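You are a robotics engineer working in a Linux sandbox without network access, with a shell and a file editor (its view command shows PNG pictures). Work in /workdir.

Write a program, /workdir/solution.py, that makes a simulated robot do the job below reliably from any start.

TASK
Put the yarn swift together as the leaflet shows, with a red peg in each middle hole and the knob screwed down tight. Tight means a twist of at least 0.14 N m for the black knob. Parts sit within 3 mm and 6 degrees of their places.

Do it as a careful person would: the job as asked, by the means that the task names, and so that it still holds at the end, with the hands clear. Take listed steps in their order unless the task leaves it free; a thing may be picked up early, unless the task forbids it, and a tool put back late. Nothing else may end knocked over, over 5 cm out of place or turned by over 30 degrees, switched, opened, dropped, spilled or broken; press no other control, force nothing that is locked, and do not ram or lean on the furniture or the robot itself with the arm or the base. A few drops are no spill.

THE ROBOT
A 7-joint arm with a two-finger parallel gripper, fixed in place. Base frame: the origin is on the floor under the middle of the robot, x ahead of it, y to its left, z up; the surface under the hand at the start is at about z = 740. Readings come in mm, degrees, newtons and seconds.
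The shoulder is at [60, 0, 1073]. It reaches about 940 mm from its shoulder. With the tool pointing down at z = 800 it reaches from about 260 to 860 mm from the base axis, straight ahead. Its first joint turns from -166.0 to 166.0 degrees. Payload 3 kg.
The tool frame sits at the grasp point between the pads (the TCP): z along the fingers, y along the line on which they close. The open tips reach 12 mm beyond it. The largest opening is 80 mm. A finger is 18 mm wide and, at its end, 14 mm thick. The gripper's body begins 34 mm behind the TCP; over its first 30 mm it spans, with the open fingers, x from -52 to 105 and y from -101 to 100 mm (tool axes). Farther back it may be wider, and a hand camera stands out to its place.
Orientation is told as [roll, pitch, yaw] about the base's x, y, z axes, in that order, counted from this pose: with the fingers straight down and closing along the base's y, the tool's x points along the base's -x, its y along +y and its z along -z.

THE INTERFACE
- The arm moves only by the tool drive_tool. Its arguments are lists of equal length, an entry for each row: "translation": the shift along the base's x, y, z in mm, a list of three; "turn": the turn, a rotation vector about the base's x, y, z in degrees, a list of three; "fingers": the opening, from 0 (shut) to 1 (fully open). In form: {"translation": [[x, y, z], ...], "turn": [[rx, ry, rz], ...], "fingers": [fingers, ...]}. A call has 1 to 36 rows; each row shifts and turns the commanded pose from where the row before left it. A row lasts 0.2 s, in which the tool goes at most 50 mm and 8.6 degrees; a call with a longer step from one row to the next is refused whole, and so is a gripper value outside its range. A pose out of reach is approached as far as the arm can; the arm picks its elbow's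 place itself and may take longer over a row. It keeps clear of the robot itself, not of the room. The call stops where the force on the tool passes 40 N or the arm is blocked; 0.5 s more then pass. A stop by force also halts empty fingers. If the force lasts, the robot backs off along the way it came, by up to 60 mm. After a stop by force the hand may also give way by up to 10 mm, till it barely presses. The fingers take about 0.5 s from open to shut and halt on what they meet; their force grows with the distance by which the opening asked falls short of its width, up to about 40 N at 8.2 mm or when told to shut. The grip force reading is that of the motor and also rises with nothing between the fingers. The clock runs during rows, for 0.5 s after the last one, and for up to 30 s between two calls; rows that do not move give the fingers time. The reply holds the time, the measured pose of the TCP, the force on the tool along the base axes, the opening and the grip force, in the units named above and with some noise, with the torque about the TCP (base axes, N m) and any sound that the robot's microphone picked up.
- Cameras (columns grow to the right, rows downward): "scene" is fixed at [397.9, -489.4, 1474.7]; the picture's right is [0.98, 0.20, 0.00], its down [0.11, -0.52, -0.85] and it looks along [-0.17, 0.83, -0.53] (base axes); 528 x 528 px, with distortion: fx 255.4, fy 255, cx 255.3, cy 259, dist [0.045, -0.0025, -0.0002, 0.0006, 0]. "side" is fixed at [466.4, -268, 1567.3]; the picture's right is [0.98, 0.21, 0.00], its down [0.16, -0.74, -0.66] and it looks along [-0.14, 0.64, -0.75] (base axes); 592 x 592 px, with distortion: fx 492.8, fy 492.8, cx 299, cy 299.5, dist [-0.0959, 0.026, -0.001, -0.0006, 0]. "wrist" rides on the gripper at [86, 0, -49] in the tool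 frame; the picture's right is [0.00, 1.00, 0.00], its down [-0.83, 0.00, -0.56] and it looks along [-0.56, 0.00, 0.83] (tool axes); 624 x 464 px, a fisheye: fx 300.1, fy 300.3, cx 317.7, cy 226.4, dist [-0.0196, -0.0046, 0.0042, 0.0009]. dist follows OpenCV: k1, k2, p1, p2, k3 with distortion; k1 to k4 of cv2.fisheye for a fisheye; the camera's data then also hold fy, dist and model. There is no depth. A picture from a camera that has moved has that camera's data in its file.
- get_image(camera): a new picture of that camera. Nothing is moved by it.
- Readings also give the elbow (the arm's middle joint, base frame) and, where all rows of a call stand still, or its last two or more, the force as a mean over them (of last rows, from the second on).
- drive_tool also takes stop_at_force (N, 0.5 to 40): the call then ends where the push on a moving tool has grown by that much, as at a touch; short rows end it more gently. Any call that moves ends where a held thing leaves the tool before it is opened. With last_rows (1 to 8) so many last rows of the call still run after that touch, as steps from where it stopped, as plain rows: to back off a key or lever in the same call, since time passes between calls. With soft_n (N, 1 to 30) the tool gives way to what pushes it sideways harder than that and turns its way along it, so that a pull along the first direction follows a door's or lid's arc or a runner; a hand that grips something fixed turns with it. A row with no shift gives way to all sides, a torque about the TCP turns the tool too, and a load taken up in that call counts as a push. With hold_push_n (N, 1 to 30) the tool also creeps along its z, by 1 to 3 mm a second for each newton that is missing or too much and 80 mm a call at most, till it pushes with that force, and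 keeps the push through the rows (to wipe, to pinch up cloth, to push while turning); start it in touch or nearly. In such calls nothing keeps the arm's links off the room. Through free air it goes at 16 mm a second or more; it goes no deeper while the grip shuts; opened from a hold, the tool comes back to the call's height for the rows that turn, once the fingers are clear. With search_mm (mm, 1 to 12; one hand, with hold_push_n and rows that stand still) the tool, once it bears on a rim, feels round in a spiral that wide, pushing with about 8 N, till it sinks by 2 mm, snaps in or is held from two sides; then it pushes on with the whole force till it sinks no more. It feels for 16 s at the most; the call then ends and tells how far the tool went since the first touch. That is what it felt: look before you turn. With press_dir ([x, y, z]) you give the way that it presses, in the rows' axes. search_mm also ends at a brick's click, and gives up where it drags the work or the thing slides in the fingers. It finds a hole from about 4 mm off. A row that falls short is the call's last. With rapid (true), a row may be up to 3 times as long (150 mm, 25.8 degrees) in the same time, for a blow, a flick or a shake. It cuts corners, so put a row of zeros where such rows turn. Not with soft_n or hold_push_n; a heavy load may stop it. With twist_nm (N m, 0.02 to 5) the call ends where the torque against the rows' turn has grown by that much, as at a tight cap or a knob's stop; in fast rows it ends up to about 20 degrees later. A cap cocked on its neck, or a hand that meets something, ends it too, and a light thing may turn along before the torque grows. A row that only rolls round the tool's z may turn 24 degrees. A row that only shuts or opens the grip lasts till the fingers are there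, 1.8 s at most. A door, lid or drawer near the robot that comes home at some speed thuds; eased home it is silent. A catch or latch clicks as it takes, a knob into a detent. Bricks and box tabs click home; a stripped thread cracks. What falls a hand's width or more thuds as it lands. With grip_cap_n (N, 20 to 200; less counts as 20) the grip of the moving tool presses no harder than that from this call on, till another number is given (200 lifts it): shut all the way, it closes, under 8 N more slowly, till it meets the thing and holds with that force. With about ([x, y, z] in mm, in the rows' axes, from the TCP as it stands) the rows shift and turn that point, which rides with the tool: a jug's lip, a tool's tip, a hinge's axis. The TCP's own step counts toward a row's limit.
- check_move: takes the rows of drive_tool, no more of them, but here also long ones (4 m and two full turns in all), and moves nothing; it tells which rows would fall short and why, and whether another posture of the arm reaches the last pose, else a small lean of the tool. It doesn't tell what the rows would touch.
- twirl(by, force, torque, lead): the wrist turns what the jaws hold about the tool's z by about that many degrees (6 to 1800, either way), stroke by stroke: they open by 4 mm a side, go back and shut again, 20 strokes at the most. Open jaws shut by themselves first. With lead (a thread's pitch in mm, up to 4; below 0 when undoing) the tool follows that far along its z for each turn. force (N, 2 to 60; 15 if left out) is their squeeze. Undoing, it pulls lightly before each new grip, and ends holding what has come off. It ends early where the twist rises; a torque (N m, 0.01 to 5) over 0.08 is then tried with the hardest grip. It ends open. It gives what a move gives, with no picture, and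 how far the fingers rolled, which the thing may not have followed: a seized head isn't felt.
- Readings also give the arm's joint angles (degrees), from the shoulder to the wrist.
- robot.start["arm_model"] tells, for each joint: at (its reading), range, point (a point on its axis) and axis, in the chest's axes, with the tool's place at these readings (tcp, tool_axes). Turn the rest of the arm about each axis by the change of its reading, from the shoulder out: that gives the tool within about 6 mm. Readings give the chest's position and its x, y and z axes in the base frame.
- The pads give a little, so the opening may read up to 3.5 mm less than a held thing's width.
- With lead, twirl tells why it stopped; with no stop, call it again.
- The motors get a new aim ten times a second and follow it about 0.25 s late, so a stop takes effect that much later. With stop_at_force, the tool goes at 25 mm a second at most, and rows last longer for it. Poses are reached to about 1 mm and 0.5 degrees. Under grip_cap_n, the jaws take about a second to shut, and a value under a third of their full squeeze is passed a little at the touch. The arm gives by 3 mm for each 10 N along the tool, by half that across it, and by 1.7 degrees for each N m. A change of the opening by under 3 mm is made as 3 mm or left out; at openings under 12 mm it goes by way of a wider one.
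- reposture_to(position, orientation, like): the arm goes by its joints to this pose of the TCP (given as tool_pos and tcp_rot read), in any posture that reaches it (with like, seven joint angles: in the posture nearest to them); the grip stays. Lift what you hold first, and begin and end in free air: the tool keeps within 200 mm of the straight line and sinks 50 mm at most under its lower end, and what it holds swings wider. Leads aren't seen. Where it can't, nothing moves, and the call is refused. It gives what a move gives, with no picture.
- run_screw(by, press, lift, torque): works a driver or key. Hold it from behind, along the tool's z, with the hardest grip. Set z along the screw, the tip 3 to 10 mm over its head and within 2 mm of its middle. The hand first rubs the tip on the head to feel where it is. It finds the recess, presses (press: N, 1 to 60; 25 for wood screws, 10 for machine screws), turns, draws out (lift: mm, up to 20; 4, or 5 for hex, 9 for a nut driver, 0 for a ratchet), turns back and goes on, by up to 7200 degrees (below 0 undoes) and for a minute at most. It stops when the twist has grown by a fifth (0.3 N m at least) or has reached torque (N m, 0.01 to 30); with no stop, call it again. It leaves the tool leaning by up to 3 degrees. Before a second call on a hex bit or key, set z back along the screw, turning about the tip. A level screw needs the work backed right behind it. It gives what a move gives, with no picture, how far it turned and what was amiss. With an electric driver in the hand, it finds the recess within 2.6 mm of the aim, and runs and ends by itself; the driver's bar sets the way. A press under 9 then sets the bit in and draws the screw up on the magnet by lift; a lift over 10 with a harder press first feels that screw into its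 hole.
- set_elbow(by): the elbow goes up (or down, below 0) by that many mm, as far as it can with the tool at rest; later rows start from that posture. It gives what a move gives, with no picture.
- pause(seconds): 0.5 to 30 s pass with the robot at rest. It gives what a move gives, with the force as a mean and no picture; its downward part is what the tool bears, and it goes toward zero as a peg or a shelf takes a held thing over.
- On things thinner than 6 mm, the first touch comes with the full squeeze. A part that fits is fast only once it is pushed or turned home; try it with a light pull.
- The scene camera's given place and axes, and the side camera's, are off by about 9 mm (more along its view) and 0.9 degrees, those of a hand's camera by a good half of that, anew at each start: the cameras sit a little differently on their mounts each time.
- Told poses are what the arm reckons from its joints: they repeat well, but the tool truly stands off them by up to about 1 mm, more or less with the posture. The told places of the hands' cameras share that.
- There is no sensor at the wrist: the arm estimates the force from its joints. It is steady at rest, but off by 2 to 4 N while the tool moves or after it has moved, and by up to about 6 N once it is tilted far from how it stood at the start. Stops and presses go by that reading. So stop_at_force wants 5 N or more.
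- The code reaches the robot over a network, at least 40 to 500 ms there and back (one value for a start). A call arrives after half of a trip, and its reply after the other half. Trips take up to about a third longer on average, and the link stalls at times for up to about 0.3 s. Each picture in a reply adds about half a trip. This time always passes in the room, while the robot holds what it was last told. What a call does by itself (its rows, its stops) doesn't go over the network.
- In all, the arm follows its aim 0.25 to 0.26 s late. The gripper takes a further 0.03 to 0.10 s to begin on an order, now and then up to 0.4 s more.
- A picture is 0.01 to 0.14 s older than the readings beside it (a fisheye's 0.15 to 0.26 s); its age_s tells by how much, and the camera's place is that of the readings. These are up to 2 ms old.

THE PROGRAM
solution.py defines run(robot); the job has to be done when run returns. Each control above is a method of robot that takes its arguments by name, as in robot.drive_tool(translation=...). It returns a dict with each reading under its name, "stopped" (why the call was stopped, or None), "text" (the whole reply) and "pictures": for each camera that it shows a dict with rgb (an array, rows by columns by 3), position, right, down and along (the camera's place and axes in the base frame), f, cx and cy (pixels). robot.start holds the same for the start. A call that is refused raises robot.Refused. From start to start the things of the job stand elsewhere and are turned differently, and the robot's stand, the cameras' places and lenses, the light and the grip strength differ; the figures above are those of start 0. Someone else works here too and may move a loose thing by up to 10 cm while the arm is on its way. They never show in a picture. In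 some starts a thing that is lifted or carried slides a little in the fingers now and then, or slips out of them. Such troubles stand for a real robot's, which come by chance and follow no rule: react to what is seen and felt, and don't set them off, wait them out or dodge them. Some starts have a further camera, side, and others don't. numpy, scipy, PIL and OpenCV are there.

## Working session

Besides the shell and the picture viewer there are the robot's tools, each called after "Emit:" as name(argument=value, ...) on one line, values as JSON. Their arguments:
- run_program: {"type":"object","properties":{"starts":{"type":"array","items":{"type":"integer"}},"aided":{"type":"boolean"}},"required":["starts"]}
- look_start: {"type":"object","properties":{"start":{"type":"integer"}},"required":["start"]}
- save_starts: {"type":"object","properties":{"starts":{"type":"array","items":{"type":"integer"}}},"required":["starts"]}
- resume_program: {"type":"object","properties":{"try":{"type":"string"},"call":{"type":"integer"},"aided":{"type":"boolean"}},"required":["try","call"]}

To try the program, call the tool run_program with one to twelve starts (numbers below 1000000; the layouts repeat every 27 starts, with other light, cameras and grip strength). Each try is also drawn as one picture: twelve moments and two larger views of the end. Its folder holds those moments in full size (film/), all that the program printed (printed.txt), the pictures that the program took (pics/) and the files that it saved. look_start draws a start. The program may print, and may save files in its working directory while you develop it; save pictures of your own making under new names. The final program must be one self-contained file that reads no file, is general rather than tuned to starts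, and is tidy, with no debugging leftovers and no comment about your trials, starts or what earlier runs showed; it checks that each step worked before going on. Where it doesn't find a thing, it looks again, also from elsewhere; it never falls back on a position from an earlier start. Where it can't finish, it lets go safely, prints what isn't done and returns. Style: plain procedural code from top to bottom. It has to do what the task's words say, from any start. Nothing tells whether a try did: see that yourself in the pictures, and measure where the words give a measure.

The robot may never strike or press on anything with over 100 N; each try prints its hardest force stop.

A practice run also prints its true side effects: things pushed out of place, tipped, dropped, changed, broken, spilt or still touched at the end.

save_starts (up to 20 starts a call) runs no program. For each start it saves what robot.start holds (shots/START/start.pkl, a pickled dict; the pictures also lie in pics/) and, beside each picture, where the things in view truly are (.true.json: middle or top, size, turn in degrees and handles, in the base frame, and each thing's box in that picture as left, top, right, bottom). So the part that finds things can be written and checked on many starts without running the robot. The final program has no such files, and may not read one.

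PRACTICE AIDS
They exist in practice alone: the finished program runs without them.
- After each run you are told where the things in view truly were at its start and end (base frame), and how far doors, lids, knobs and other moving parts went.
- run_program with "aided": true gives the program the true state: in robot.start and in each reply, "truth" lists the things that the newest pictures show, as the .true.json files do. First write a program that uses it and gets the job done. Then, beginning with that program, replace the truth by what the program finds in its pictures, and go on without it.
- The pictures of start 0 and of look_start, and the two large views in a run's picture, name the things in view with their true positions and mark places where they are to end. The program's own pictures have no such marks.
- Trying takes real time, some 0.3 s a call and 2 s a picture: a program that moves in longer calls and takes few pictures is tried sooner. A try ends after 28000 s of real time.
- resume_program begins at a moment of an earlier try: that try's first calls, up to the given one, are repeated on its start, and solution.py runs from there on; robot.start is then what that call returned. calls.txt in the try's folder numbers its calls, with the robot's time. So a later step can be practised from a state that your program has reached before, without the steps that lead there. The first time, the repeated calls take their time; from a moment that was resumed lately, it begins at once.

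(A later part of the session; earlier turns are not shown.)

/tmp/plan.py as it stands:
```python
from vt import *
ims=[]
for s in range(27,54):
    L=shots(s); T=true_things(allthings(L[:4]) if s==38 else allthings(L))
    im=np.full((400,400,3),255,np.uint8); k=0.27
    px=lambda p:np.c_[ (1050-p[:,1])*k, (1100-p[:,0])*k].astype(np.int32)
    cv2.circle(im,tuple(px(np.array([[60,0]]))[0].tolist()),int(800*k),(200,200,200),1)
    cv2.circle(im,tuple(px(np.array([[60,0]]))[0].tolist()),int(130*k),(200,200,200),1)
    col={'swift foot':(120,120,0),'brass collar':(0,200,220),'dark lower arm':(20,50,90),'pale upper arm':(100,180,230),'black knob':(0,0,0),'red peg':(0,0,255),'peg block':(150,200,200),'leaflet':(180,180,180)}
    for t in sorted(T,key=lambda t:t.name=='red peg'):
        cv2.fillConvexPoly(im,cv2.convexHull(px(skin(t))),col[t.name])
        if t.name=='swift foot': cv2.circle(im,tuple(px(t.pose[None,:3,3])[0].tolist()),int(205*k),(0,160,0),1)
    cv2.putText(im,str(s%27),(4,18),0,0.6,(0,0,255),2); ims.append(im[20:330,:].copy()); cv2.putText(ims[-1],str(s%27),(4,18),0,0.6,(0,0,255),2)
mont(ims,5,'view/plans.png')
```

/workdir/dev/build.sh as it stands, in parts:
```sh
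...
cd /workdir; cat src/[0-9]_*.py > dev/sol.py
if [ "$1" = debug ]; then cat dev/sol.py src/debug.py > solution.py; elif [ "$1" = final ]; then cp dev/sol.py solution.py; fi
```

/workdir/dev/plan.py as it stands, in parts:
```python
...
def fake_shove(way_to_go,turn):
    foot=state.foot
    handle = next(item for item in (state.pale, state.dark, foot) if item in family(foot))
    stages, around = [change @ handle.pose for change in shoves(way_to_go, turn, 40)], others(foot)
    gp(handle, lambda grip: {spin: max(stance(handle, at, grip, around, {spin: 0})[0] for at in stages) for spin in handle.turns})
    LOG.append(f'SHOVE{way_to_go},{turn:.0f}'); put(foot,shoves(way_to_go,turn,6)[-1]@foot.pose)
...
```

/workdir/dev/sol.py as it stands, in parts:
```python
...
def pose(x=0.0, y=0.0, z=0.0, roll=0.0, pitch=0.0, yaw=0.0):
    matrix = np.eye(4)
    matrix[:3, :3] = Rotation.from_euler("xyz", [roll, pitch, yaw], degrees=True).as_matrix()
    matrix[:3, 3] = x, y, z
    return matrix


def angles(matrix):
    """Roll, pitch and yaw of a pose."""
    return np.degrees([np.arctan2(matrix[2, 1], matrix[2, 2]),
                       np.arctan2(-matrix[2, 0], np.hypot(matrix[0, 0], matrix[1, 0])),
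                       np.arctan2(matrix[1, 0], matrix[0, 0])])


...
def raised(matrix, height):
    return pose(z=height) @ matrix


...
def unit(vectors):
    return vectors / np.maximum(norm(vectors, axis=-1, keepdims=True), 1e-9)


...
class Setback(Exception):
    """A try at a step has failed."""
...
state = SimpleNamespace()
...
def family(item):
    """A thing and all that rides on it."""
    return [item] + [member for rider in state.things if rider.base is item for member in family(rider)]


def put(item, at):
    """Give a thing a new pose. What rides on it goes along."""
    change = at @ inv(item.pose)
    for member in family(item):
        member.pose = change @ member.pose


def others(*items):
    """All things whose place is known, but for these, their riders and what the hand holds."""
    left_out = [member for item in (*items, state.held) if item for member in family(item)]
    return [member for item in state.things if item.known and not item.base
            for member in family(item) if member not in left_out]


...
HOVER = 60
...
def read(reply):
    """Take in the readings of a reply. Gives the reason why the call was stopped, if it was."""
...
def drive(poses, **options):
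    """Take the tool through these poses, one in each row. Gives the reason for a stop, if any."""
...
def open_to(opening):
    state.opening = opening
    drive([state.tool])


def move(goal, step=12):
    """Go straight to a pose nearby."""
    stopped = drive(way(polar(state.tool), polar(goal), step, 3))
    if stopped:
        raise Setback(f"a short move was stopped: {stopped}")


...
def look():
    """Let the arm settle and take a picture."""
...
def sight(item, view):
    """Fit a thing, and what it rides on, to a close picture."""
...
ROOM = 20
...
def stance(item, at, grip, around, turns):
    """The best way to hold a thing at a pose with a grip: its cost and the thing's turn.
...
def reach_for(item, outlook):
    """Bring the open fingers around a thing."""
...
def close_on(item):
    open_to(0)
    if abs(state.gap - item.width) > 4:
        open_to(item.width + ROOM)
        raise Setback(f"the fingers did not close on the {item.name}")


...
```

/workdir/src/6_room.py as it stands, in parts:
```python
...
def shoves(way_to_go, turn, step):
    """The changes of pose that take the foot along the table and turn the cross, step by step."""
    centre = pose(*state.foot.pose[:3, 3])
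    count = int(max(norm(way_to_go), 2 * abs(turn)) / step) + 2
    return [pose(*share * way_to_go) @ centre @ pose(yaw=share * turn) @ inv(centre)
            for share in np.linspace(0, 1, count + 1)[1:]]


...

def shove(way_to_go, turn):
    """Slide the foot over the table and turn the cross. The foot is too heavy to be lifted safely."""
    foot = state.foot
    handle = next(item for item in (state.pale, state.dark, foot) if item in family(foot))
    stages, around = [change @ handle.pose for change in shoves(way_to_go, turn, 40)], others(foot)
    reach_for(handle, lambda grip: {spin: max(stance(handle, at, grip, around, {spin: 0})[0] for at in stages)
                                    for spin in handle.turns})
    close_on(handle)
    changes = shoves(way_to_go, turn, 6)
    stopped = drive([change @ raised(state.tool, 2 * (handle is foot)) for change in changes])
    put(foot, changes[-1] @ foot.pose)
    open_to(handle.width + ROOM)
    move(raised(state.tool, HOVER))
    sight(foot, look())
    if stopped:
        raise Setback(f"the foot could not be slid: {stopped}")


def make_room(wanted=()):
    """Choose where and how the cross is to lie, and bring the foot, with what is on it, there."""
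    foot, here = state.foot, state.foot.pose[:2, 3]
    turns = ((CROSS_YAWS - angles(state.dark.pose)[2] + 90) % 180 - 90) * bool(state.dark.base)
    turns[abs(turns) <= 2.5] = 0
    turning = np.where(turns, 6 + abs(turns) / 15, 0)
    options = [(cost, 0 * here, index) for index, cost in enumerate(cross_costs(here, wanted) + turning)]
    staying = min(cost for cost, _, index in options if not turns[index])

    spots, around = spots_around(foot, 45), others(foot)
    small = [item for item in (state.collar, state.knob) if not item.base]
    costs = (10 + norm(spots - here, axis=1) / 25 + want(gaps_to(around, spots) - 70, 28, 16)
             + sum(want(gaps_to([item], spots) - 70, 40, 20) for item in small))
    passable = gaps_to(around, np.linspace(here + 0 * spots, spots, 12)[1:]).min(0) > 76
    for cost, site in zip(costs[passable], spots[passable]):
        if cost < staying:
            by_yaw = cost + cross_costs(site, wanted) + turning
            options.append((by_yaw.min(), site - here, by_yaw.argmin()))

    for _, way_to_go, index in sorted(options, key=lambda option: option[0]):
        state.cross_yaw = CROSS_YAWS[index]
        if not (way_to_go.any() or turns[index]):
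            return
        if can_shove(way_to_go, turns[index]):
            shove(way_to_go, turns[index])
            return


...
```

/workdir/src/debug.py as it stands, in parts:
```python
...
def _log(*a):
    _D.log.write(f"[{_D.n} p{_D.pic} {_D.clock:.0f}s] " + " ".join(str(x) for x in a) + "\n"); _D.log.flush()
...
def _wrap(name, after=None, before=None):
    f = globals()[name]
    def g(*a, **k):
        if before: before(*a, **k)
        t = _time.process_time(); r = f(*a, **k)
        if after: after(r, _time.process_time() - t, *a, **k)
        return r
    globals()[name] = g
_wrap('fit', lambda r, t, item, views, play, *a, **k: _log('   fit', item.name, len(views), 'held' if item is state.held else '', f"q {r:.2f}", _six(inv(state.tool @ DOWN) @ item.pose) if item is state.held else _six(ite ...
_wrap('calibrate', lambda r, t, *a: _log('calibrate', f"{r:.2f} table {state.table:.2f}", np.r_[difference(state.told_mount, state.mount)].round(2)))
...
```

```bash
cd /workdir && dev/lg 019_start21 15 62 200; echo; dev/lg 019_start11 14 50 200
```

```text
[16 p5 25s] route [[625, 19, 900, 0, -90], [625, 19, 980, 0, -90], [625, 19, 980, 25, 90], [625, 19, 900, 25, 90]] 0.1s
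[17 p5 33s] > drive 35 [652.4, 198.7, 899.5] [-0.2, 24.9, 108.5] F [1.3, -0.1, 0.3] gap 80.2 
[19 p6 34s] calibrate 0.98 table 739.57 [-0.46 3.97 -3.12 0.34 -0.39 -0.26]
[19 p6 34s] fit pale arm 2 q 0.94 [650.47 203.8 739.41 -0. -0. 145.59] 
[19 p6 34s] fit foot 3 q 0.96 [605.51 512.53 740.11 -0. 0. 0.83] 
[19 p6 34s] fit dark arm 3 q 0.96 [332.69 504.32 739.78 0. 0. 141.88] 
[19 p6 34s] fit pale arm 3 q 0.96 [650.09 203.44 739.85 0. -0. 145.58] 
[19 p6 34s] fit leaflet 3 q 0.95 [601.68 705.72 740.61 -0. 0. -49.76] 
[19 p6 34s] fit peg block 3 q 0.96 [741.9 295.05 739.85 -0. -0.01 134.88] 
[19 p6 34s] == find collar 
[19 p6 34s] stencil collar 0 [(0.86, [440.0, 552.0, 0.0]), (0.0, [436.0, 36.0, 0.0]), (0.0, [440.0, 296.0, 0.0])]
[19 p6 34s] fit collar 3 q 0.95 [438.47 552.91 739.65 0. 0. 0.4 ] 
[19 p6 34s] == find knob 
[19 p6 34s] stencil knob 0 [(0.85, [336.0, 824.0, 0.0]), (0.56, [1196.0, -692.0, 0.0]), (0.47, [880.0, -184.0, 0.0])]
[19 p6 34s] fit knob 3 q 0.81 [338.36 829.42 739.52 0. -0. 0.71] 
[19 p6 34s] fit knob 3 q 0.29 [1195.17 -696.34 739.64 0. 0. 0.05] 
[19 p6 34s] fit knob 3 q 0.31 [1194.14 -694.72 769.6 180. 0. -179.99] 
[19 p6 34s] fit knob 3 q 0.07 [1177.99 -699.91 756.36 -27.3 90. -27.25] 
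[19 p6 34s] fit knob 3 q 0.38 [1181.23 -709.69 756.3 -94.04 90. -51.86] 
[19 p6 34s] fit knob 3 q 0.21 [1197.67 -716.16 756.46 -87.83 90. -8.12] 
[19 p6 34s] fit knob 3 q 0.50 [1204.29 -708.42 756.17 -134.54 90. -12.05] 
[19 p6 34s] fit knob 3 q 0.40 [1209.65 -705.45 756.3 84.81 90. -113.62] 
[19 p6 34s] fit knob 3 q 0.13 [1209.58 -690.94 756.21 -2.05 90. -161.14] 
[19 p6 34s] fit knob 3 q 0.31 [1199.62 -672.93 755.91 162.94 90. 39.37] 
[19 p6 34s] fit knob 3 q 0.33 [1192.47 -688.11 756.53 4.25 90. -74.44] 
[19 p6 34s] fit knob 3 q 0.31 [1177.42 -680.17 756. 119.96 90. 80.72] 
[19 p6 34s] fit knob 3 q 0.18 [ 867.54 -176.94 739.45 -0. -0. -0.63] 
[19 p6 34s] fit knob 3 q 0.23 [ 869.46 -178.42 769.46 180. 0. 179.75] 
[19 p6 34s] fit knob 3 q 0.28 [ 855.65 -180.86 756.09 -167.33 90. -169.72] 
[19 p6 34s] fit knob 3 q 0.32 [ 875.77 -198.76 756.38 -39.31 90. -2.27] 
[19 p6 34s] fit knob 3 q 0.42 [ 888.36 -205.99 756.49 -17.91 90. 64.75] 
[19 p6 34s] fit knob 3 q 0.28 [ 892.16 -203.62 756.3 7.11 90. 129.11] 
[19 p6 34s] fit knob 3 q 0.21 [ 903.34 -198.9 756.41 20.13 90. 179.34] 
[19 p6 34s] fit knob 3 q 0.24 [ 882.63 -170.72 756.01 162.08 90. -3.1 ] 
[19 p6 34s] fit knob 3 q 0.29 [ 890.61 -172.72 756.26 119.68 90. 7.72] 
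[19 p6 34s] fit knob 3 q 0.30 [ 882.28 -172.13 756.26 13.18 90. -60.41] 
[19 p6 34s] fit knob 3 q 0.30 [ 874.47 -174.43 756.34 174.58 90. 128.74] 
[19 p6 34s] == shove [-60. -45.] 0.0
[19 p6 34s] plan_grip foot 3.7 [ 0. 64. -0.] 75 0.1s
[19 p6 34s] route [[625, 19, 900, 25, 90], [625, 19, 900, 25, 90], [749, 43, 889, 0, 33], [749, 43, 864, 0, 33]] 0.1s
[20 p6 40s] > drive 12 [605.6, 512.5, 863.5] [0.0, 0.0, 76.0] F [1.1, 1.9, -0.6] gap 30.0 
[22 p7 40s] fit foot 1 q 0.88 [605.89 513.27 739.54 -0. 0. 0.83] err [-0.1 0.3 -0.5] tilt 0
[23 p7 42s] > drive 2 [606.0, 513.3, 844.0] [0.0, 0.0, 75.6] F [1.7, 1.5, 1.3] gap 30.0 
[24 p7 45s] > drive 13 9 [605.9, 513.6, 803.8] [0.0, -0.1, 75.6] F [2.1, 1.7, 0.6] gap 30.0 
[24 p7 45s] feel False [-0. -0.3 -0.3]
[26 p8 46s] fit foot 1 q 0.88 [605.77 513.57 739.59 -0. -0. 0.83] err [-0.2 0.6 -0.4] tilt 0
[27 p8 47s] > drive 1 [606.0, 513.5, 804.0] [0.0, -0.1, 76.1] F [1.0, 0.6, 0.7] gap 30.0 
[28 p8 48s] > drive 1 [606.0, 513.5, 804.0] [0.0, -0.1, 76.2] F [1.3, 0.2, 0.9] gap 9.9 
[29 p8 51s] > drive 14 [551.8, 473.2, 805.7] [0.0, -0.1, 76.1] F [2.0, 0.1, 2.1] gap 0.0 {'stopped': 'row 13: the held thing left the tool; the commanded pose is now the measured one', 'stopped in row
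[30 p8 52s] > drive 1 [552.1, 473.4, 806.1] [0.0, -0.1, 76.1] F [3.3, 0.2, 1.6] gap 30.0 
[31 p8 54s] > drive 6 [551.9, 472.8, 866.0] [0.0, -0.1, 76.1] F [0.0, 2.0, 0.2] gap 30.0 
[33 p9 55s] fit foot 1 q 0.05 [543.29 465.8 739.62 -0. -0. 0.83] err [-20.7 -23.2 -0.4] tilt 0
[33 p9 55s] !! Setback: the foot is no longer where it was
[33 p9 55s] == regroup
[34 p9 57s] > drive 6 [551.5, 472.7, 925.6] [0.0, -0.1, 76.1] F [1.3, 0.1, 1.0] gap 30.0 
[36 p10 58s] route [[682, 44, 925, 0, 32], [682, 44, 980, 0, 32], [510, 21, 1150, 0, 0], [510, 21, 1150, 0, 0]] 0.0s
[37 p10 62s] > drive 14 [536.8, 183.0, 1150.4] [0.0, -0.1, 21.2] F [1.7, -0.9, 1.1] gap 80.2 
[39 p11 63s] route [[510, 21, 1150, 0, 0], [510, 21, 1150, 0, 0], [510, 51, 1150, 0, 0], [510, 51, 1150, 0, 0]] 0.0s
[40 p11 66s] > drive 8 [381.8, 395.9, 1148.8] [0.1, -0.1, 50.7] F [1.3, 0.7, 0.5] gap 80.2 
[42 p12 67s] route [[510, 51, 1149, 0, 0], [510, 51, 1149, 0, 0], [510, 81, 1150, 0, 0], [510, 81, 1150, 0, 0]] 0.0s
[43 p12 69s] > drive 8 [140.0, 503.2, 1150.2] [-0.2, 0.0, 80.7] F [0.9, 2.1, -0.9] gap 80.2 
[45 p13 70s] fit dark arm 4 q 0.95 [332.59 504.44 739.9 0. 0. 141.88] 
[45 p13 70s] fit pale arm 4 q 0.95 [650.06 203.5 739.58 0. -0. 145.51] 
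[45 p13 70s] fit leaflet 4 q 0.92 [602.39 705.41 740.36 -0. 0. -49.4 ] 
[45 p13 70s] fit peg block 4 q 0.96 [742.39 295.18 739.06 -0.01 -0.01 134.82] 
[45 p13 70s] fit collar 4 q 0.95 [438.59 553.14 739.46 0. 0. 0.4 ] 
[45 p13 70s] fit knob 4 q 0.84 [338.05 829.58 739.64 0. -0. 0.71] 
[45 p13 70s] == find foot 
[45 p13 70s] stencil foot 0 [(0.83, [564.0, 488.0, 0.0]), (0.31, [532.0, 464.0, 0.0]), (0.3, [564.0, 528.0, 0.0])]
[45 p13 70s] fit foot 4 q 0.97 [563.69 489.22 739.8 0. -0. -0.83] 
[45 p13 70s] fit foot 4 q 0.10 [529.16 457.91 744.59 0. -0. -0.91] 
[45 p13 70s] fit foot 4 q 0.09 [526.94 459.56 743.71 0. -0. 11.36] 
[45 p13 70s] fit foot 4 q 0.10 [528.23 458.58 743.43 0. -0. 24.07] 
[45 p13 70s] fit foot 4 q 0.11 [529.79 457.33 744.61 0. -0. 31.44] 
[45 p13 70s] fit foot 4 q 0.09 [529.11 457.47 745.54 0. -0. 45.34] 
[45 p13 70s] fit foot 4 q 0.09 [528.33 458.47 743.82 -0. -0. 58.04] 
[45 p13 70s] fit foot 4 q 0.10 [528.8 458.05 744.42 -0. -0. 70.79] 
[45 p13 70s] fit foot 4 q 0.07 [527.58 458.96 743.9 -0. -0. 83.24] 
[45 p13 70s] fit foot 4 q 0.12 [528.51 458.32 744.32 -0. -0. 92.16] 
[45 p13 70s] fit foot 4 q 0.10 [528.82 458.13 744.68 -0. -0. 108.06] 
[45 p13 70s] fit foot 4 q 0.12 [528.32 458.58 744.87 -0. -0. 120.76] 
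[45 p13 70s] fit foot 4 q 0.09 [528.67 458.26 745.14 -0. -0. 133.2 ] 
[45 p13 70s] fit foot 4 q 0.09 [529.16 457.76 744.29 -0. -0. 146.31] 
[45 p13 70s] fit foot 4 q 0.10 [529.7 457.52 745.07 -0. 0. 159.43] 
[45 p13 70s] fit foot 4 q 0.10 [529.45 457.41 745.08 -0. 0. 169.76] 
[45 p13 70s] fit foot 4 q 0.10 [528.19 458.69 744.88 -0. 0. 178.41] 
[45 p13 70s] fit foot 4 q 0.08 [ 528.89 457.83 744.27 -0. 0. -169.7 ] 
[45 p13 70s] fit foot 4 q 0.11 [ 528.81 457.86 744.46 -0. 0. -152.62] 
[45 p13 70s] fit foot 4 q 0.10 [ 528.18 458.65 744.68 -0. 0. -145.06] 
[45 p13 70s] fit foot 4 q 0.08 [ 528.08 458.51 744.37 -0. 0. -133.71] 
[45 p13 70s] fit foot 4 q 0.10 [ 529.03 457.77 744.73 0. 0. -120.73] 
[45 p13 70s] fit foot 4 q 0.10 [ 529.48 457.4 744.09 0. 0. -112.58] 
[45 p13 70s] fit foot 4 q 0.11 [530.06 457.17 745.46 0. 0. -92.53] 
[45 p13 70s] fit foot 4 q 0.11 [528.1 458.61 744.44 0. 0. -83.87] 
[45 p13 70s] fit foot 4 q 0.09 [527.84 458.77 744.6 0. 0. -69.6 ] 
[45 p13 70s] fit foot 4 q 0.07 [529.08 457.81 744.72 0. 0. -64.13] 
[45 p13 70s] fit foot 4 q 0.10 [528.44 458.25 744.5 0. -0. -46.27] 
[45 p13 70s] fit foot 4 q 0.08 [529.5 457.49 744.19 0. -0. -33.85] 
[45 p13 70s] fit foot 4 q 0.11 [528.17 458.26 744.28 0. -0. -21.14] 
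[45 p13 70s] fit foot 4 q 0.10 [527.28 459.45 744.74 0. -0. -13.52] 
[45 p13 70s] fit foot 4 q 0.97 [563.32 489.24 739.77 0. -0. -1.27] 
[45 p13 70s] == shove [-30. -15.] 0.0
[45 p13 70s] plan_grip foot 2.7 [ 0. 64. -0.] 75 0.1s
[45 p13 70s] route [[510, 81, 1150, 0, 0], [510, 81, 1150, 0, 0], [702, 44, 864, 0, 30], [702, 44, 864, 0, 30]] 0.0s
[46 p13 78s] > drive 16 [563.7, 488.8, 864.2] [-0.1, 0.2, 74.4] F [0.7, 1.4, 0.7] gap 30.0 
[48 p14 79s] fit foot 1 q 0.88 [564.04 489.73 739.4 0. -0. -0.83] err [ 0. 0.7 -0.6] tilt 0
[49 p14 81s] > drive 2 [563.4, 489.7, 843.4] [0.3, 0.2, 74.0] F [0.1, 0.9, -0.9] gap 30.0 
[50 p14 84s] > drive 13 9 [564.3, 489.6, 803.7] [0.1, -0.3, 74.1] F [1.7, 0.7, 1.8] gap 30.0 
[50 p14 84s] feel False [-0.3 0.1 -0.3]
[52 p15 85s] fit foot 1 q 0.88 [563.87 489.89 739.71 -0. -0. -0.83] err [-0.1 0.9 -0.3] tilt 0
[53 p15 86s] > drive 1 [563.8, 490.4, 802.8] [-0.2, 0.2, 74.6] F [1.8, 1.6, 0.8] gap 30.0 
[54 p15 87s] > drive 1 [564.0, 490.3, 802.9] [-0.1, 0.2, 74.6] F [3.1, 0.2, 1.9] gap 9.9 
[55 p15 89s] > drive 7 [535.7, 474.4, 803.0] [-0.1, 0.3, 74.3] F [5.8, 1.0, 1.2] gap 9.9 
[56 p15 91s] > drive 1 [535.8, 474.4, 803.0] [-0.1, 0.3, 74.3] F [0.5, 0.6, 1.2] gap 30.0 
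[57 p15 92s] > drive 6 [534.2, 475.6, 865.5] [-0.1, 0.3, 74.3] F [1.9, 0.7, 1.3] gap 30.0 
[59 p16 94s] fit foot 1 q 0.88 [536.68 478.35 739.58 -0. -0. -0.83] err [-0.3 0.3 -0.4] tilt 0
[59 p16 94s] cross yaw 0 19.3 0.6s
[59 p16 94s] == insert collar 
[59 p16 94s] == pick collar 
[59 p16 94s] plan_grip collar 13.4 [ 0. 17. -0.] 105 0.2s
[59 p16 94s] route [[671, 45, 865, 0, 29], [671, 45, 865, 0, 29], [670, 56, 841, 0, 50], [670, 56, 816, 0, 50]] 0.0s
[60 p16 96s] > drive 8 [438.5, 553.4, 816.2] [0.1, -0.2, 105.6] F [1.5, -0.7, 1.7] gap 55.9 
[62 p17 97s] fit collar 1 q 0.94 [438.43 553.61 739.59 0. 0. 0.4 ] err [-0.6 0.6 -0.4] tilt 0

[14 p4 23s] > drive 19 [662.8, 135.9, 900.1] [0.0, 0.2, -77.4] F [1.1, 0.2, 1.5] gap 80.0 
[16 p5 24s] route [[618, 13, 900, 0, -90], [618, 13, 980, 0, -90], [618, 13, 980, 25, 90], [618, 13, 900, 25, 90]] 0.1s
[17 p5 32s] > drive 35 [662.8, 136.7, 900.0] [-0.1, 24.7, 102.9] F [0.0, -0.3, -0.4] gap 80.0 
[19 p6 33s] calibrate 0.98 table 739.74 [ 1.42 3.77 3.29 0.58 -0.43 -0.19]
[19 p6 33s] fit pale arm 2 q 0.97 [663.26 140.19 739.16 0. 0. 155.72] 
[19 p6 33s] fit foot 3 q 0.96 [576.34 574.11 740.23 -0. 0. -0.44] 
[19 p6 33s] fit dark arm 3 q 0.95 [270.72 545.41 740.21 0. 0. 134.58] 
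[19 p6 33s] fit pale arm 3 q 0.97 [663.25 139.69 739.06 0. 0.01 155.57] 
[19 p6 33s] fit leaflet 3 q 0.93 [752.29 577.21 740.98 0. 0. -45.67] 
[19 p6 33s] fit peg block 3 q 0.95 [786.13 350.43 739.6 0. -0. 168.06] 
[19 p6 33s] == find collar 
[19 p6 33s] stencil collar 0 [(0.86, [176.0, 760.0, 0.0]), (0.0, [168.0, 252.0, 0.0]), (0.0, [184.0, 504.0, 0.0])]
[19 p6 33s] fit collar 3 q 0.91 [175.24 760.12 739.51 0. -0. -1.26] 
[19 p6 33s] == find knob 
[19 p6 33s] stencil knob 0 [(0.92, [356.0, 616.0, 0.0]), (0.7, [868.0, -180.0, 0.0]), (0.62, [788.0, 916.0, 0.0])]
[19 p6 33s] fit knob 3 q 0.81 [355.62 615.23 739.81 0. -0. -0.41] 
[19 p6 33s] fit knob 3 q 0.40 [ 876.68 -186.86 739.99 -0. -0. 0.24] 
[19 p6 33s] fit knob 3 q 0.33 [ 881.41 -189.91 770.11 180. 0. -179.82] 
[19 p6 33s] fit knob 3 q 0.50 [ 856.96 -186.24 756.47 -14.55 90. -15.42] 
[19 p6 33s] fit knob 3 q 0.42 [ 866.3 -197.33 756.58 -68.2 90. -26.9 ] 
[19 p6 33s] fit knob 3 q 0.44 [ 876.61 -204.15 756.54 -62.7 90. 14.49] 
[19 p6 33s] fit knob 3 q 0.43 [ 887.88 -204.42 756.61 2.81 90. 123.82] 
[19 p6 33s] fit knob 3 q 0.38 [ 891.4 -187.68 756.44 21.76 90. -174.52] 
[19 p6 33s] fit knob 3 q 0.58 [ 892.59 -179.98 756.42 18.74 90. -137.71] 
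[19 p6 33s] fit knob 3 q 0.59 [ 882.86 -172.37 756.58 133.73 90. 17.29] 
[19 p6 33s] fit knob 3 q 0.33 [ 871.82 -169.75 756.53 139.08 90. 61.71] 
[19 p6 33s] fit knob 3 q 0.52 [ 864.03 -171.81 756.58 5.61 90. -38.45] 
[19 p6 33s] fit knob 3 q 0.09 [779.24 915.87 739.54 0. -0. -1.28] 
[19 p6 33s] fit knob 3 q 0.17 [776.51 911.62 769.4 180. 0. 179.81] 
[19 p6 33s] fit knob 3 q 0.33 [731.29 917.38 755.89 -10.53 90. -11.75] 
[19 p6 33s] fit knob 3 q 0.39 [735.67 911.52 755.79 -78.08 90. -38.2 ] 
[19 p6 33s] fit knob 3 q 0.36 [ 767.98 884.3 755.71 -106.46 90. -25.39] 
[19 p6 33s] fit knob 3 q 0.17 [ 787.8 882.58 755.81 -130.84 90. -8.29] 
[19 p6 33s] fit knob 3 q 0.15 [ 768.63 902.49 755.55 -162.14 90. 1.99] 
[19 p6 33s] fit knob 3 q 0.15 [ 797.69 908.04 755.92 -168.18 90. 33.57] 
[19 p6 33s] fit knob 3 q 0.19 [ 784.05 924.94 755.93 -175.6 90. 62.42] 
[19 p6 33s] fit knob 3 q 0.00 [768.98 933.49 755.98 133.63 90. 51.21] 
[19 p6 33s] fit knob 3 q 0.14 [758.95 914.87 755.76 136.67 90. 94.44] 
[19 p6 33s] == shove [ -60. -105.] 0.0
[19 p6 33s] plan_grip foot 5.2 [ 0. 64. -0.] 75 0.2s
[19 p6 33s] route [[618, 13, 900, 25, 90], [618, 13, 900, 25, 90], [772, 48, 889, 0, 27], [772, 48, 864, 0, 27]] 0.1s
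[20 p6 39s] > drive 16 [576.5, 573.4, 863.4] [0.1, 0.0, 74.4] F [1.3, -1.9, 0.2] gap 29.6 
[22 p7 40s] fit foot 1 q 0.02 [576.29 575.17 740.31 -0. 0. -0.44] err [ 30.3 -52.8 0.3] tilt 0
[22 p7 40s] !! Setback: the foot is no longer where it was
[22 p7 40s] == regroup
[23 p7 42s] > drive 6 [576.7, 573.3, 923.9] [0.1, 0.0, 74.4] F [0.9, 0.0, 1.2] gap 29.6 
[25 p8 43s] route [[772, 48, 923, 0, 27], [772, 48, 980, 0, 27], [510, 25, 1150, 0, 0], [510, 25, 1150, 0, 0]] 0.0s
[26 p8 47s] > drive 15 [521.7, 216.0, 1150.5] [-0.2, -0.1, 25.2] F [0.7, -0.9, 1.1] gap 80.0 
[28 p9 48s] route [[510, 25, 1150, 0, 0], [510, 25, 1150, 0, 0], [510, 55, 1150, 0, 0], [510, 55, 1150, 0, 0]] 0.0s
[29 p9 50s] > drive 8 [351.6, 419.1, 1149.8] [0.0, -0.1, 54.9] F [0.4, -2.6, 1.5] gap 80.0 
[31 p10 52s] route [[510, 55, 1150, 0, 0], [510, 55, 1150, 0, 0], [510, 85, 1150, 0, 0], [510, 85, 1150, 0, 0]] 0.0s
[32 p10 54s] > drive 8 [103.7, 508.2, 1150.0] [-0.2, -0.1, 84.9] F [-0.3, -0.9, 0.9] gap 80.0 
[34 p11 55s] fit dark arm 4 q 0.92 [271.31 546.53 738.22 0. 0.01 134.53] 
[34 p11 55s] fit pale arm 4 q 0.97 [663.25 139.46 739.6 0. 0.01 155.63] 
[34 p11 55s] fit leaflet 4 q 0.93 [752.81 577.09 740.99 0. 0. -45.47] 
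[34 p11 55s] fit peg block 4 q 0.93 [786.07 350.19 739.74 0. -0. 168.13] 
[34 p11 55s] fit collar 4 q 0.94 [175.44 760.34 739.32 0. 0. -1.26] 
[34 p11 55s] fit knob 4 q 0.85 [355.8 615.48 739.64 0. -0. -0.41] 
[34 p11 55s] == find foot 
[34 p11 55s] stencil foot 0 [(0.84, [544.0, 628.0, 0.0]), (0.37, [544.0, 588.0, 0.0]), (0.34, [508.0, 608.0, 0.0])]
[34 p11 55s] fit foot 4 q 0.97 [544.65 628.51 740.14 -0. -0. -2.4 ] 
[34 p11 55s] fit foot 4 q 0.09 [543.53 595.65 740.06 -0. -0. 2.03] 
[34 p11 55s] fit foot 4 q 0.09 [544.19 596.78 739.38 -0. -0. 14.38] 
[34 p11 55s] fit foot 4 q 0.11 [545.53 595.42 739.82 -0. -0. 26.7 ] 
[34 p11 55s] fit foot 4 q 0.08 [544.7 596.09 739.59 0. 0. 34.62] 
[34 p11 55s] fit foot 4 q 0.10 [543.39 597.75 738.65 0. 0. 48.69] 
[34 p11 55s] fit foot 4 q 0.12 [546.67 594.95 739.75 0. 0. 60.47] 
[34 p11 55s] fit foot 4 q 0.09 [543.94 595.42 739.34 0. 0. 72.58] 
[34 p11 55s] fit foot 4 q 0.11 [545.13 595.22 740.06 0. 0. 80.53] 
[34 p11 55s] fit foot 4 q 0.09 [546.31 596.94 739.72 0. -0. 97.61] 
[34 p11 55s] fit foot 4 q 0.12 [543.54 597.09 739.1 0. -0. 108.23] 
[34 p11 55s] fit foot 4 q 0.09 [545.23 596.3 740.36 -0. -0. 119.42] 
[34 p11 55s] fit foot 4 q 0.09 [543.77 596.65 739.82 -0. 0. 131.53] 
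[34 p11 55s] fit foot 4 q 0.11 [544.49 596.32 738.93 0. -0. 145.84] 
[34 p11 55s] fit foot 4 q 0.11 [545.05 596.69 739.62 0. -0. 157.08] 
[34 p11 55s] fit foot 4 q 0.12 [543.51 596.3 739.83 -0. -0. 166.11] 
[34 p11 55s] fit foot 4 q 0.10 [543.8 596.36 740.26 0. -0. 178.83] 
[34 p11 55s] fit foot 4 q 0.08 [ 545.87 595.51 739.48 0. -0. -165.39] 
[34 p11 55s] fit foot 4 q 0.10 [ 547.59 594.8 739.95 -0. -0. -157.02] 
[34 p11 55s] fit foot 4 q 0.10 [ 544.55 595.79 738.83 -0. -0. -144.79] 
[34 p11 55s] fit foot 4 q 0.11 [ 546.05 597.28 739.84 -0. -0. -130.95] 
[34 p11 55s] fit foot 4 q 0.10 [ 544.55 596.35 738.89 0. -0. -121.04] 
[34 p11 55s] fit foot 4 q 0.11 [ 541.62 596.72 738.64 0. -0. -107.69] 
[34 p11 55s] fit foot 4 q 0.10 [546.06 596. 739.78 -0. -0. -96.6 ] 
[34 p11 55s] fit foot 4 q 0.09 [542.74 596.89 738.99 0. 0. -81.96] 
[34 p11 55s] fit foot 4 q 0.10 [542.3 596.32 739.28 -0. -0. -73.68] 
[34 p11 55s] fit foot 4 q 0.12 [545.66 598.01 738.76 0. -0. -58.95] 
[34 p11 55s] fit foot 4 q 0.11 [545.14 596.87 738.52 -0. -0. -45.72] 
[34 p11 55s] fit foot 4 q 0.13 [543.66 596.27 739.18 -0. 0. -36.94] 
[34 p11 55s] fit foot 4 q 0.11 [545.56 596.78 739.87 0. -0. -25.32] 
[34 p11 55s] fit foot 4 q 0.09 [544.1 595.95 740.02 0. 0. -13.02] 
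[34 p11 55s] fit foot 4 q 0.12 [514.12 608.36 739.98 -0. -0. 2.56] 
[34 p11 55s] fit foot 4 q 0.12 [514.73 608.4 739.92 0. 0. 13.22] 
[34 p11 55s] fit foot 4 q 0.11 [513.68 608.02 740.58 0. -0. 26.2 ] 
[34 p11 55s] fit foot 4 q 0.11 [513.08 609.54 739.98 0. -0. 37.81] 
[34 p11 55s] fit foot 4 q 0.10 [514.81 609.46 739.68 -0. 0. 50.84] 
[34 p11 55s] fit foot 4 q 0.11 [514.44 607.24 741.64 -0. -0. 60.07] 
[34 p11 55s] fit foot 4 q 0.11 [513.63 608.81 740.95 -0. -0. 73.57] 
[34 p11 55s] fit foot 4 q 0.11 [514.01 609.39 739.72 0. -0. 82.26] 
[34 p11 55s] fit foot 4 q 0.11 [511.26 611.14 740.41 0. -0. 96.23] 
[34 p11 55s] fit foot 4 q 0.11 [510.47 612.73 739.7 0. 0. 109.1 ] 
[34 p11 55s] fit foot 4 q 0.12 [513.01 609.03 740.19 -0. 0. 119.01] 
[34 p11 55s] fit foot 4 q 0.11 [513.73 608. 740.08 -0. -0. 134.03] 
[34 p11 55s] fit foot 4 q 0.10 [513.42 608.7 740.38 -0. 0. 145.13] 
[34 p11 55s] fit foot 4 q 0.13 [513.06 609.46 740.09 -0. -0. 158.72] 
[34 p11 55s] fit foot 4 q 0.12 [513.01 610.84 739.57 -0. 0. 165.24] 
[34 p11 55s] fit foot 4 q 0.12 [ 512.85 609.73 740.31 -0. 0. -178.74] 
[34 p11 55s] fit foot 4 q 0.16 [ 511.92 609.78 740.69 0. 0. -167.01] 
[34 p11 55s] fit foot 4 q 0.11 [ 513.34 609.18 739.88 -0. 0. -159.19] 
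[34 p11 55s] fit foot 4 q 0.12 [ 513.32 608.99 739.87 -0. 0. -145.47] 
[34 p11 55s] fit foot 4 q 0.12 [ 513.48 608.75 740.67 -0. 0. -130.69] 
[34 p11 55s] fit foot 4 q 0.12 [ 513.42 608.9 740.87 0. 0. -122.58] 
[34 p11 55s] fit foot 4 q 0.12 [ 513.89 608.65 740.28 -0. 0. -109.29] 
[34 p11 55s] fit foot 4 q 0.13 [ 512.88 608.65 740.59 0. 0. -102.87] 
[34 p11 55s] fit foot 4 q 0.14 [513.37 609.82 739.97 -0. 0. -84.67] 
[34 p11 55s] fit foot 4 q 0.12 [513.82 610.54 740.18 0. -0. -73.05] 
[34 p11 55s] fit foot 4 q 0.12 [512.02 610.91 739.21 -0. -0. -57.95] 
[34 p11 55s] fit foot 4 q 0.12 [514.05 610.78 739.48 -0. 0. -49.83] 
[34 p11 55s] fit foot 4 q 0.13 [513.82 608.18 740.97 0. 0. -36.07] 
[34 p11 55s] fit foot 4 q 0.15 [513.25 610.13 740.15 0. -0. -24.52] 
[34 p11 55s] fit foot 4 q 0.09 [513.11 609.74 740.39 0. 0. -12.13] 
[34 p11 55s] == shove [ -60. -135.] 0.0
[34 p11 55s] plan_grip foot 10.7 [ 0. 64. -0.] 75 0.2s
[34 p11 55s] route [[510, 85, 1150, 0, 0], [510, 85, 1150, 0, 0], [794, 52, 864, 0, 20], [794, 52, 864, 0, 20]] 0.1s
[35 p11 64s] > drive 17 [544.7, 627.4, 863.2] [0.0, 0.0, 72.7] F [1.7, -0.9, 0.8] gap 29.6 
[37 p12 65s] fit foot 1 q 0.88 [544.46 629.24 740.09 0. -0. -2.4 ] err [-1.5 1.2 0.1] tilt 0
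[38 p12 66s] > drive 2 [544.4, 629.7, 843.8] [-0.1, 0.0, 72.8] F [-0.3, -0.8, -0.8] gap 29.6 
[39 p12 70s] > drive 13 9 [544.2, 629.0, 804.4] [0.0, 0.0, 72.8] F [2.7, -0.6, 1.3] gap 29.6 
[39 p12 70s] feel False [ 0.3 0.2 -0.3]
[41 p13 71s] fit foot 1 q 0.84 [544.26 629.44 739.86 -0. -0. -2.4 ] err [-1.7 1.4 -0.1] tilt 0
[42 p13 72s] > drive 1 [544.0, 629.0, 803.2] [0.0, 0.0, 72.3] F [2.3, 0.0, 1.6] gap 29.6 
[43 p13 72s] > drive 1 [544.4, 628.9, 803.5] [-0.1, 0.0, 72.3] F [1.9, -0.3, 1.8] gap 9.9 
[44 p13 75s] > drive 26 [517.7, 567.8, 806.4] [-0.1, -0.1, 72.3] F [-1.0, -2.4, 0.2] gap 0.0 {'stopped': 'row 12: the held thing left the tool; the commanded pose is now the measured one', 'stopped in
[45 p13 76s] > drive 1 [517.7, 567.9, 806.3] [-0.1, -0.1, 72.3] F [-0.9, -2.2, 0.2] gap 30.0 
[46 p13 78s] > drive 6 [517.2, 567.7, 865.8] [-0.1, -0.1, 72.3] F [-0.1, -1.4, 0.6] gap 30.0 
[48 p14 79s] fit foot 1 q 0.00 [484.26 494.44 739.86 -0. -0. -2.4 ] err [-40.7 -94.6 -0.1] tilt 0
[48 p14 79s] !! Setback: the foot is no longer where it was
[48 p14 79s] == regroup
[49 p14 81s] > drive 6 [517.5, 567.6, 927.3] [-0.1, -0.1, 72.3] F [1.8, -1.3, 1.1] gap 30.0 
```

```bash
cd /workdir && python3 - <<'E'
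def sub(f,a,b):
    s=open(f).read(); assert s.count(a)==1,(f,a,s.count(a)); open(f,'w').write(s.replace(a,b))
s=open('src/6_room.py').read()
a=s.index('def shove(way_to_go, turn):'); b=s.index('def make_room')
s=s[:a]+'''def shove(way_to_go, turn):
    """Slide the foot over the table and turn the cross. The foot is too heavy to be lifted safely."""
    def outlook(grip):
        # The fingers should close along the way, so that one of them pushes.
        return {spin: max(stance(handle, at, grip, around, {spin: 0})[0] for at in stages)
                + 40 * abs((handle.pose @ pose(yaw=spin))[:2, 0] @ unit(way_to_go)) for spin in handle.turns}

    foot = state.foot
    handle = next(item for item in (state.pale, state.dark, foot) if item in family(foot))
    stages, around = [change @ handle.pose for change in shoves(way_to_go, turn, 40)], others(foot)
    reach_for(handle, outlook)
    close_on(handle)
    start = state.tool
    stopped = drive([change @ start for change in shoves(way_to_go, turn, 6)])
    at = state.tool @ inv(start) @ foot.pose
    put(foot, pose(*at[:2, 3], foot.pose[2, 3], yaw=angles(at)[2]))
    open_to(handle.width + ROOM)
    move(raised(state.tool, HOVER))
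    sight(foot, look())
    if stopped:
        raise Setback(f"the foot could not be slid: {stopped}")


'''+s[b:]
open('src/6_room.py','w').write(s)
sub('dev/plan.py',"for at in stages) for spin in handle.turns})","for at in stages)+40 * abs((handle.pose @ pose(yaw=spin))[:2, 0] @ unit(way_to_go)) for spin in handle.turns})")
# quieter logs: fits inside fit_from are logged once
sub('src/debug.py',"_wrap('fit', lambda r, t, item, views, play, *a, **k: _log(","_wrap('fit', lambda r, t, item, views, play, *a, **k: (r < 0.5 and len(views) > 1) or _log(")
E
dev/py dev/plan.py 1 5 11 18 21 22 24 | cut -c1-90; grep -h "shove\|!!" runs/019_start{5,18}/log.txt; dev/tr 019; dev/qs 019
```

```text
1 foot:6 SHOVE[-45. -90.],0 colla:13 dark :8 pale :10 knob:5 knob:4 peg 1:12 peg 2:16 peg 
5 foot:9 SHOVE[-195.  -45.],0 colla:13 dark :14 pale :10 knob:6 knob:4 peg 1:14 peg 2:19 p
11 foot:7 SHOVE[ -60. -105.],0 colla:14 dark :9 pale :10 knob:6 knob:4 peg 1:12 peg 2:17 p
18 foot:36/p10 SHOVE[ -90. -105.],0 colla:31/p-10 dark :8 pale :13 knob:11 knob:4 peg 1:14
21 foot:8 SHOVE[-60. -45.],0 colla:13 knob:44/p42 SHIFT162 dark :8 dark :35 SHOVE[-15. -15
22 foot:8 SHOVE[-150.  -30.],0 colla:13 dark :9 pale :11 knob:6 knob:4 peg 1:12 peg 2:17 p
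24 foot:7 SHOVE[-105.  -45.],0 colla:13 dark :8 pale :10 knob:6 knob:4 peg 1:11 peg 2:14 p
[19 p6 35s] == shove [ -30. -120.] 0.0
[33 p9 56s] !! Setback: the foot is no longer where it was
[45 p13 72s] == shove [-30. -90.] 0.0
[59 p16 94s] !! Setback: the foot is no longer where it was
[71 p20 110s] == shove [-15. -75.] 0.0
[85 p23 133s] !! Setback: the foot is no longer where it was
[97 p27 148s] == shove [-15. -30.] 0.0
[441 p114 728s] !! The yarn swift is put together.
[19 p6 41s] == shove [ -90. -105.] 0.0
[33 p9 70s] !! Setback: the foot is no longer where it was
[45 p13 90s] == shove [-30. -60.] 0.0
[48 p14 101s] !! Setback: the foot is no longer where it was
[60 p18 122s] == shove [-120.  -15.] 0.0
[74 p21 154s] !! Setback: the foot is no longer where it was
[86 p25 175s] == shove [-30.   0.] 0.0
[391 p102 824s] !! The yarn swift is put together.
019_start5 29:STOP 'stopped in row 10: the held thing left the tool; the commanded pose i; 55:STOP 'stopped in row 9: the held thing left the tool; the commanded pose is; 81:STOP 'stopped in row 11: the held thing left the tool; the commanded pose i
019_start11 44:STOP 'stopped in row 12: the held thing left the tool; the commanded pose i; 70:STOP 'stopped in row 14: the held thing left the tool; the commanded pose i
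019_start18 29:STOP 'stopped in row 19: the held thing left the tool; the commanded pose i; 70:STOP 'stopped in row 21: the held thing left the tool; the commanded pose i
019_start21 29:STOP 'stopped in row 13: the held thing left the tool; the commanded pose i; 115:knob slide x-4 z2 p4; 148:touch-20.9; 151:dark arm slide x-1 z7 p6; 158:touch-22.9
('collar', False, '') 14 median 0.94 5/p6:0.86 18/p6:0.91 11/p6:0.91 11/p25:0.93 18/p18:0.94
('collar', True, '') 16 median 0.82 5/p38:0.69 18/p30:0.71 11/p30:0.71 21/p26:0.74 21/p27:0.75
('collar', True, 'held') 18 median 0.78 18/p31:0.74 11/p31:0.74 21/p24:0.75 21/p25:0.76 21/p22:0.77
('dark arm', False, '') 14 median 0.94 5/p20:0.85 18/p18:0.89 11/p18:0.9 11/p25:0.9 5/p27:0.91
('dark arm', True, '') 88 median 0.94 5/p102:0.85 5/p98:0.87 11/p96:0.87 5/p99:0.88 5/p100:0.88
('dark arm', True, 'held') 24 median 0.87 21/p40:0.75 21/p41:0.8 21/p45:0.8 21/p46:0.81 21/p43:0.82
('foot', False, '') 18 median 0.97 18/p102:0.93 5/p114:0.93 21/p113:0.93 11/p112:0.93 18/p6:0.96
('foot', True, '') 223 median 0.91 11/p14:0 18/p14:0.01 5/p9:0.01 5/p16:0.02 11/p7:0.02
('knob', False, '') 14 median 0.82 18/p6:0.73 5/p13:0.78 11/p18:0.79 5/p6:0.8 5/p20:0.81
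('knob', True, '') 49 median 0.84 21/p29:0.63 21/p32:0.66 5/p39:0.71 5/p43:0.73 5/p44:0.76
('knob', True, 'held') 35 median 0.87 21/p30:0.68 21/p31:0.77 5/p71:0.84 5/p70:0.85 5/p73:0.85
('leaflet', False, '') 18 median 0.94 21/p13:0.92 11/p18:0.92 18/p4:0.93 5/p20:0.93 21/p4:0.93
('pale arm', False, '') 14 median 0.96 5/p13:0.94 5/p6:0.95 5/p20:0.95 5/p27:0.95 21/p13:0.95
('pale arm', True, '') 55 median 0.93 11/p59:0.86 18/p48:0.88 5/p62:0.88 18/p49:0.89 21/p61:0.89
('pale arm', True, 'held') 20 median 0.93 11/p55:0.77 21/p55:0.79 5/p54:0.8 18/p45:0.83 18/p46:0.93
('peg', False, '') 16 median 0.86 18/p102:0.79 5/p114:0.8 5/p114:0.81 21/p113:0.82 11/p112:0.82
('peg', True, '') 64 median 0.88 5/p93:0.84 18/p85:0.85 11/p90:0.85 18/p66:0.86 18/p76:0.86
('peg', True, 'held') 70 median 0.89 18/p97:0.88 5/p91:0.88 5/p92:0.88 21/p108:0.88 18/p70:0.89
('peg block', False, '') 18 median 0.96 18/p25:0.93 11/p11:0.93 11/p4:0.94 11/p18:0.94 18/p13:0.95
('peg block', True, '') 32 median 0.96 18/p93:0.93 21/p105:0.93 11/p101:0.93 18/p85:0.94 18/p94:0.94
```

```bash
cd /workdir && for s in 21 18; do n=$(grep -m1 "== insert knob" runs/019_start$s/log.txt | cut -d' ' -f1 | tr -d '['); m=$(grep -m1 "== insert peg" runs/019_start$s/log.txt | cut -d' ' -f1 | tr -d '['); dev/lg 019_start$s $((n+18)) $m 160 | grep -v "route\|fit foot\|fit collar" ; break; done
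```

```text
[251 p67 319s] fit knob 1 held q 0.88 [ 0.86 0.69 -22.89 0.15 0.22 0.02] err [-0.5 1. -0.2] tilt 1
[252 p67 320s] > drive 1 [524.4, 465.7, 846.4] [0.1, 0.1, 74.9] F [0.9, 1.6, -0.8] gap 31.9 
[254 p68 321s] fit knob 1 held q 0.86 [ 1.02 0.62 -23.03 0.15 0.11 -0.01] err [ 0.4 0.9 -0.4] tilt 1
[255 p68 322s] > drive 1 [525.4, 465.6, 847.8] [0.1, 0.1, 74.8] F [0.6, 2.5, -1.2] gap 31.9 
[257 p69 323s] fit knob 1 held q 0.86 [ 1.03 0.67 -22.94 0.27 0.16 0.01] err [ 0.2 0.5 -0.6] tilt 1
[258 p69 324s] > drive 1 [524.5, 464.9, 847.9] [-0.5, -0.3, 74.9] F [1.4, 0.5, -0.7] gap 31.9 
[260 p70 326s] fit knob 1 held q 0.86 [ 0.92 0.64 -22.89 0.18 0.14 0.03] err [-0.1 1.2 -0.1] tilt 1
[261 p70 327s] > drive 1 [524.8, 464.9, 846.9] [0.0, -0.4, 74.3] F [1.1, 2.5, -1.3] gap 31.9 
[263 p71 328s] fit knob 1 held q 0.86 [ 1.15 0.61 -23.02 0.12 -0.2 0.03] err [-0.5 1.1 -0.3] tilt 1
[264 p71 330s] > drive 6 6 [524.4, 465.6, 839.8] [0.1, 0.1, 74.8] F [2.9, 1.7, 0.5] gap 31.9 {'stopped': "row 6: TOUCH; th
[264 p71 330s] feel True [ 0.2 -0.4 -0. ]
[265 p71 332s] > drive 3 6 [524.4, 465.6, 839.8] [-0.1, 0.1, 74.8] F [1.3, 2.4, 1.4] gap 31.9 {'stopped': "row 3: TOUCH; th
[265 p71 332s] feel True [ 0.2 -0.4 -2. ]
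[265 p71 332s] == leave_seated
[266 p71 333s] > drive 1 [524.7, 465.5, 839.8] [-0.1, 0.1, 74.9] F [2.6, 0.7, 0.9] gap 36.9 
[267 p71 334s] > drive 3 7 [524.4, 465.6, 837.7] [-0.1, 0.1, 74.9] F [1.0, -0.1, 0.0] gap 36.9 
[267 p71 334s] feel False [ 0. 0. -0.4]
[268 p71 335s] > drive 1 [524.4, 465.6, 837.7] [-0.1, 0.1, 74.9] F [0.9, -0.2, 0.1] gap 52.1 
[270 p72 336s] fit knob 1 q 0.88 [524.07 465.95 816.92 -0.92 0.54 74.01] err [-0.1 0.2 -0.1] tilt 0
[271 p72 339s] > drive 6 [524.7, 465.4, 896.7] [0.0, 0.1, 74.8] F [2.4, 1.0, -0.2] gap 52.1 
[273 p73 340s] == check_seat knob 
[273 p73 340s] fit knob 1 q 0.86 [524.39 466.16 816.77 -0.98 -0.28 75.42] err [ 0.1 0.2 -0.2] tilt 0
[273 p73 340s] == tighten_knob
[273 p73 340s] plan_grip knob 4.3 [ 0. 23. -0.] 0 0.0s
[274 p73 341s] > drive 2 [523.9, 465.8, 900.1] [-0.1, 0.1, 75.4] F [1.3, 0.3, -0.7] gap 52.1 
[276 p74 342s] fit knob 1 q 0.84 [524.28 465.98 816.73 -0.23 -0.01 75.43] err [ 0.2 -0. -0.3] tilt 0
[277 p74 344s] > drive 2 [524.4, 466.2, 879.7] [-0.1, 0.2, 75.4] F [1.5, 1.0, -0.5] gap 52.1 
[278 p74 347s] > drive 13 9 [524.4, 466.1, 840.9] [-0.1, 0.1, 75.4] F [1.4, 1.1, -0.3] gap 52.1 
[278 p74 347s] feel False [-0.2 -0.1 -1.2]
[280 p75 348s] fit knob 1 q 0.87 [524.1 466.16 816.58 -0.6 -0.48 75.43] err [-0.1 0.1 -0.4] tilt 0
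[281 p75 349s] > drive 1 [523.3, 466.9, 839.5] [-0.1, 0.1, 75.4] F [2.7, 0.9, -0.5] gap 52.1 
[282 p75 398s] > twirl 0 [523.6, 466.1, 837.0] [0.6, -0.8, 75.4] F [1.3, 0.8, -1.9] gap 49.0 {'fingers rolled': 720.0, 'strokes': 6}
[283 p75 398s] > drive 1 [523.6, 466.1, 837.0] [0.6, -0.8, 75.4] F [1.2, 0.8, -1.9] gap 52.1 
[285 p76 399s] fit knob 1 q 0.87 [523.77 466.03 814.55 0.18 -0.52 -0.17] err [-0.4 -0. 0.6] tilt 0
[286 p76 400s] > drive 1 [523.4, 465.2, 838.3] [0.0, 0.2, 75.3] F [-1.0, 1.0, 2.3] gap 52.1 
[287 p76 450s] > twirl 0 [523.4, 464.9, 835.9] [-0.2, 0.8, 75.1] F [2.1, 1.2, -1.1] gap 49.0 {'fingers rolled': 720.0, 'strokes': 6}
[288 p76 451s] > drive 1 [523.4, 464.9, 835.9] [-0.2, 0.8, 75.1] F [2.1, 1.3, -1.2] gap 52.1 
[290 p77 452s] fit knob 1 q 0.86 [523.17 466.68 811.57 0.31 -0.07 -0.2 ] err [ 0.2 0.6 -0.4] tilt 0
[291 p77 454s] > drive 1 [523.3, 466.1, 835.3] [-0.1, -0.1, 75.2] F [3.0, 1.7, 0.7] gap 52.1 
[292 p77 501s] > twirl 0 [523.3, 465.4, 833.6] [0.2, -0.7, 74.5] F [1.1, 0.4, 0.4] gap 49.0 {'fingers rolled': 720.0, 'strokes': 6}
[293 p77 502s] > drive 1 [523.3, 465.4, 833.6] [0.2, -0.7, 74.5] F [1.2, 0.4, 0.4] gap 52.1 
[295 p78 504s] fit knob 1 q 0.85 [523.24 466.48 809.04 0.17 -0.22 -0.19] err [-0.8 0.4 0. ] tilt 0
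[296 p78 505s] > drive 1 [522.7, 466.9, 831.9] [0.3, -0.1, 74.5] F [0.5, 2.0, -0.2] gap 52.1 
[297 p78 516s] > twirl 0 [523.2, 466.1, 832.2] [0.0, -0.5, 69.2] F [0.1, 1.1, 0.5] gap 49.8 {'stopped': 'the twist at the wrist rose to the torque asked for', '
[298 p78 517s] > drive 1 [523.2, 466.1, 832.2] [0.0, -0.5, 69.2] F [0.1, 1.3, 0.5] gap 52.8 
[300 p79 518s] fit knob 1 q 0.84 [522.57 466.53 809.17 0.4 0.09 -0.2 ] err [-0.4 0.4 0.2] tilt 0
[301 p79 520s] > drive 6 [523.0, 466.1, 892.1] [0.0, -0.5, 69.2] F [2.5, 0.3, -0.6] gap 52.8 
[301 p79 520s] plan_grip peg 4 11.0 [ 0. 78. -0.] 315 0.0s
[301 p79 520s] == insert peg 4 
[301 p79 520s] == pick peg 4 
[301 p79 520s] plan_grip peg 4 11.0 [ 0. 78. -0.] 315 0.0s
```

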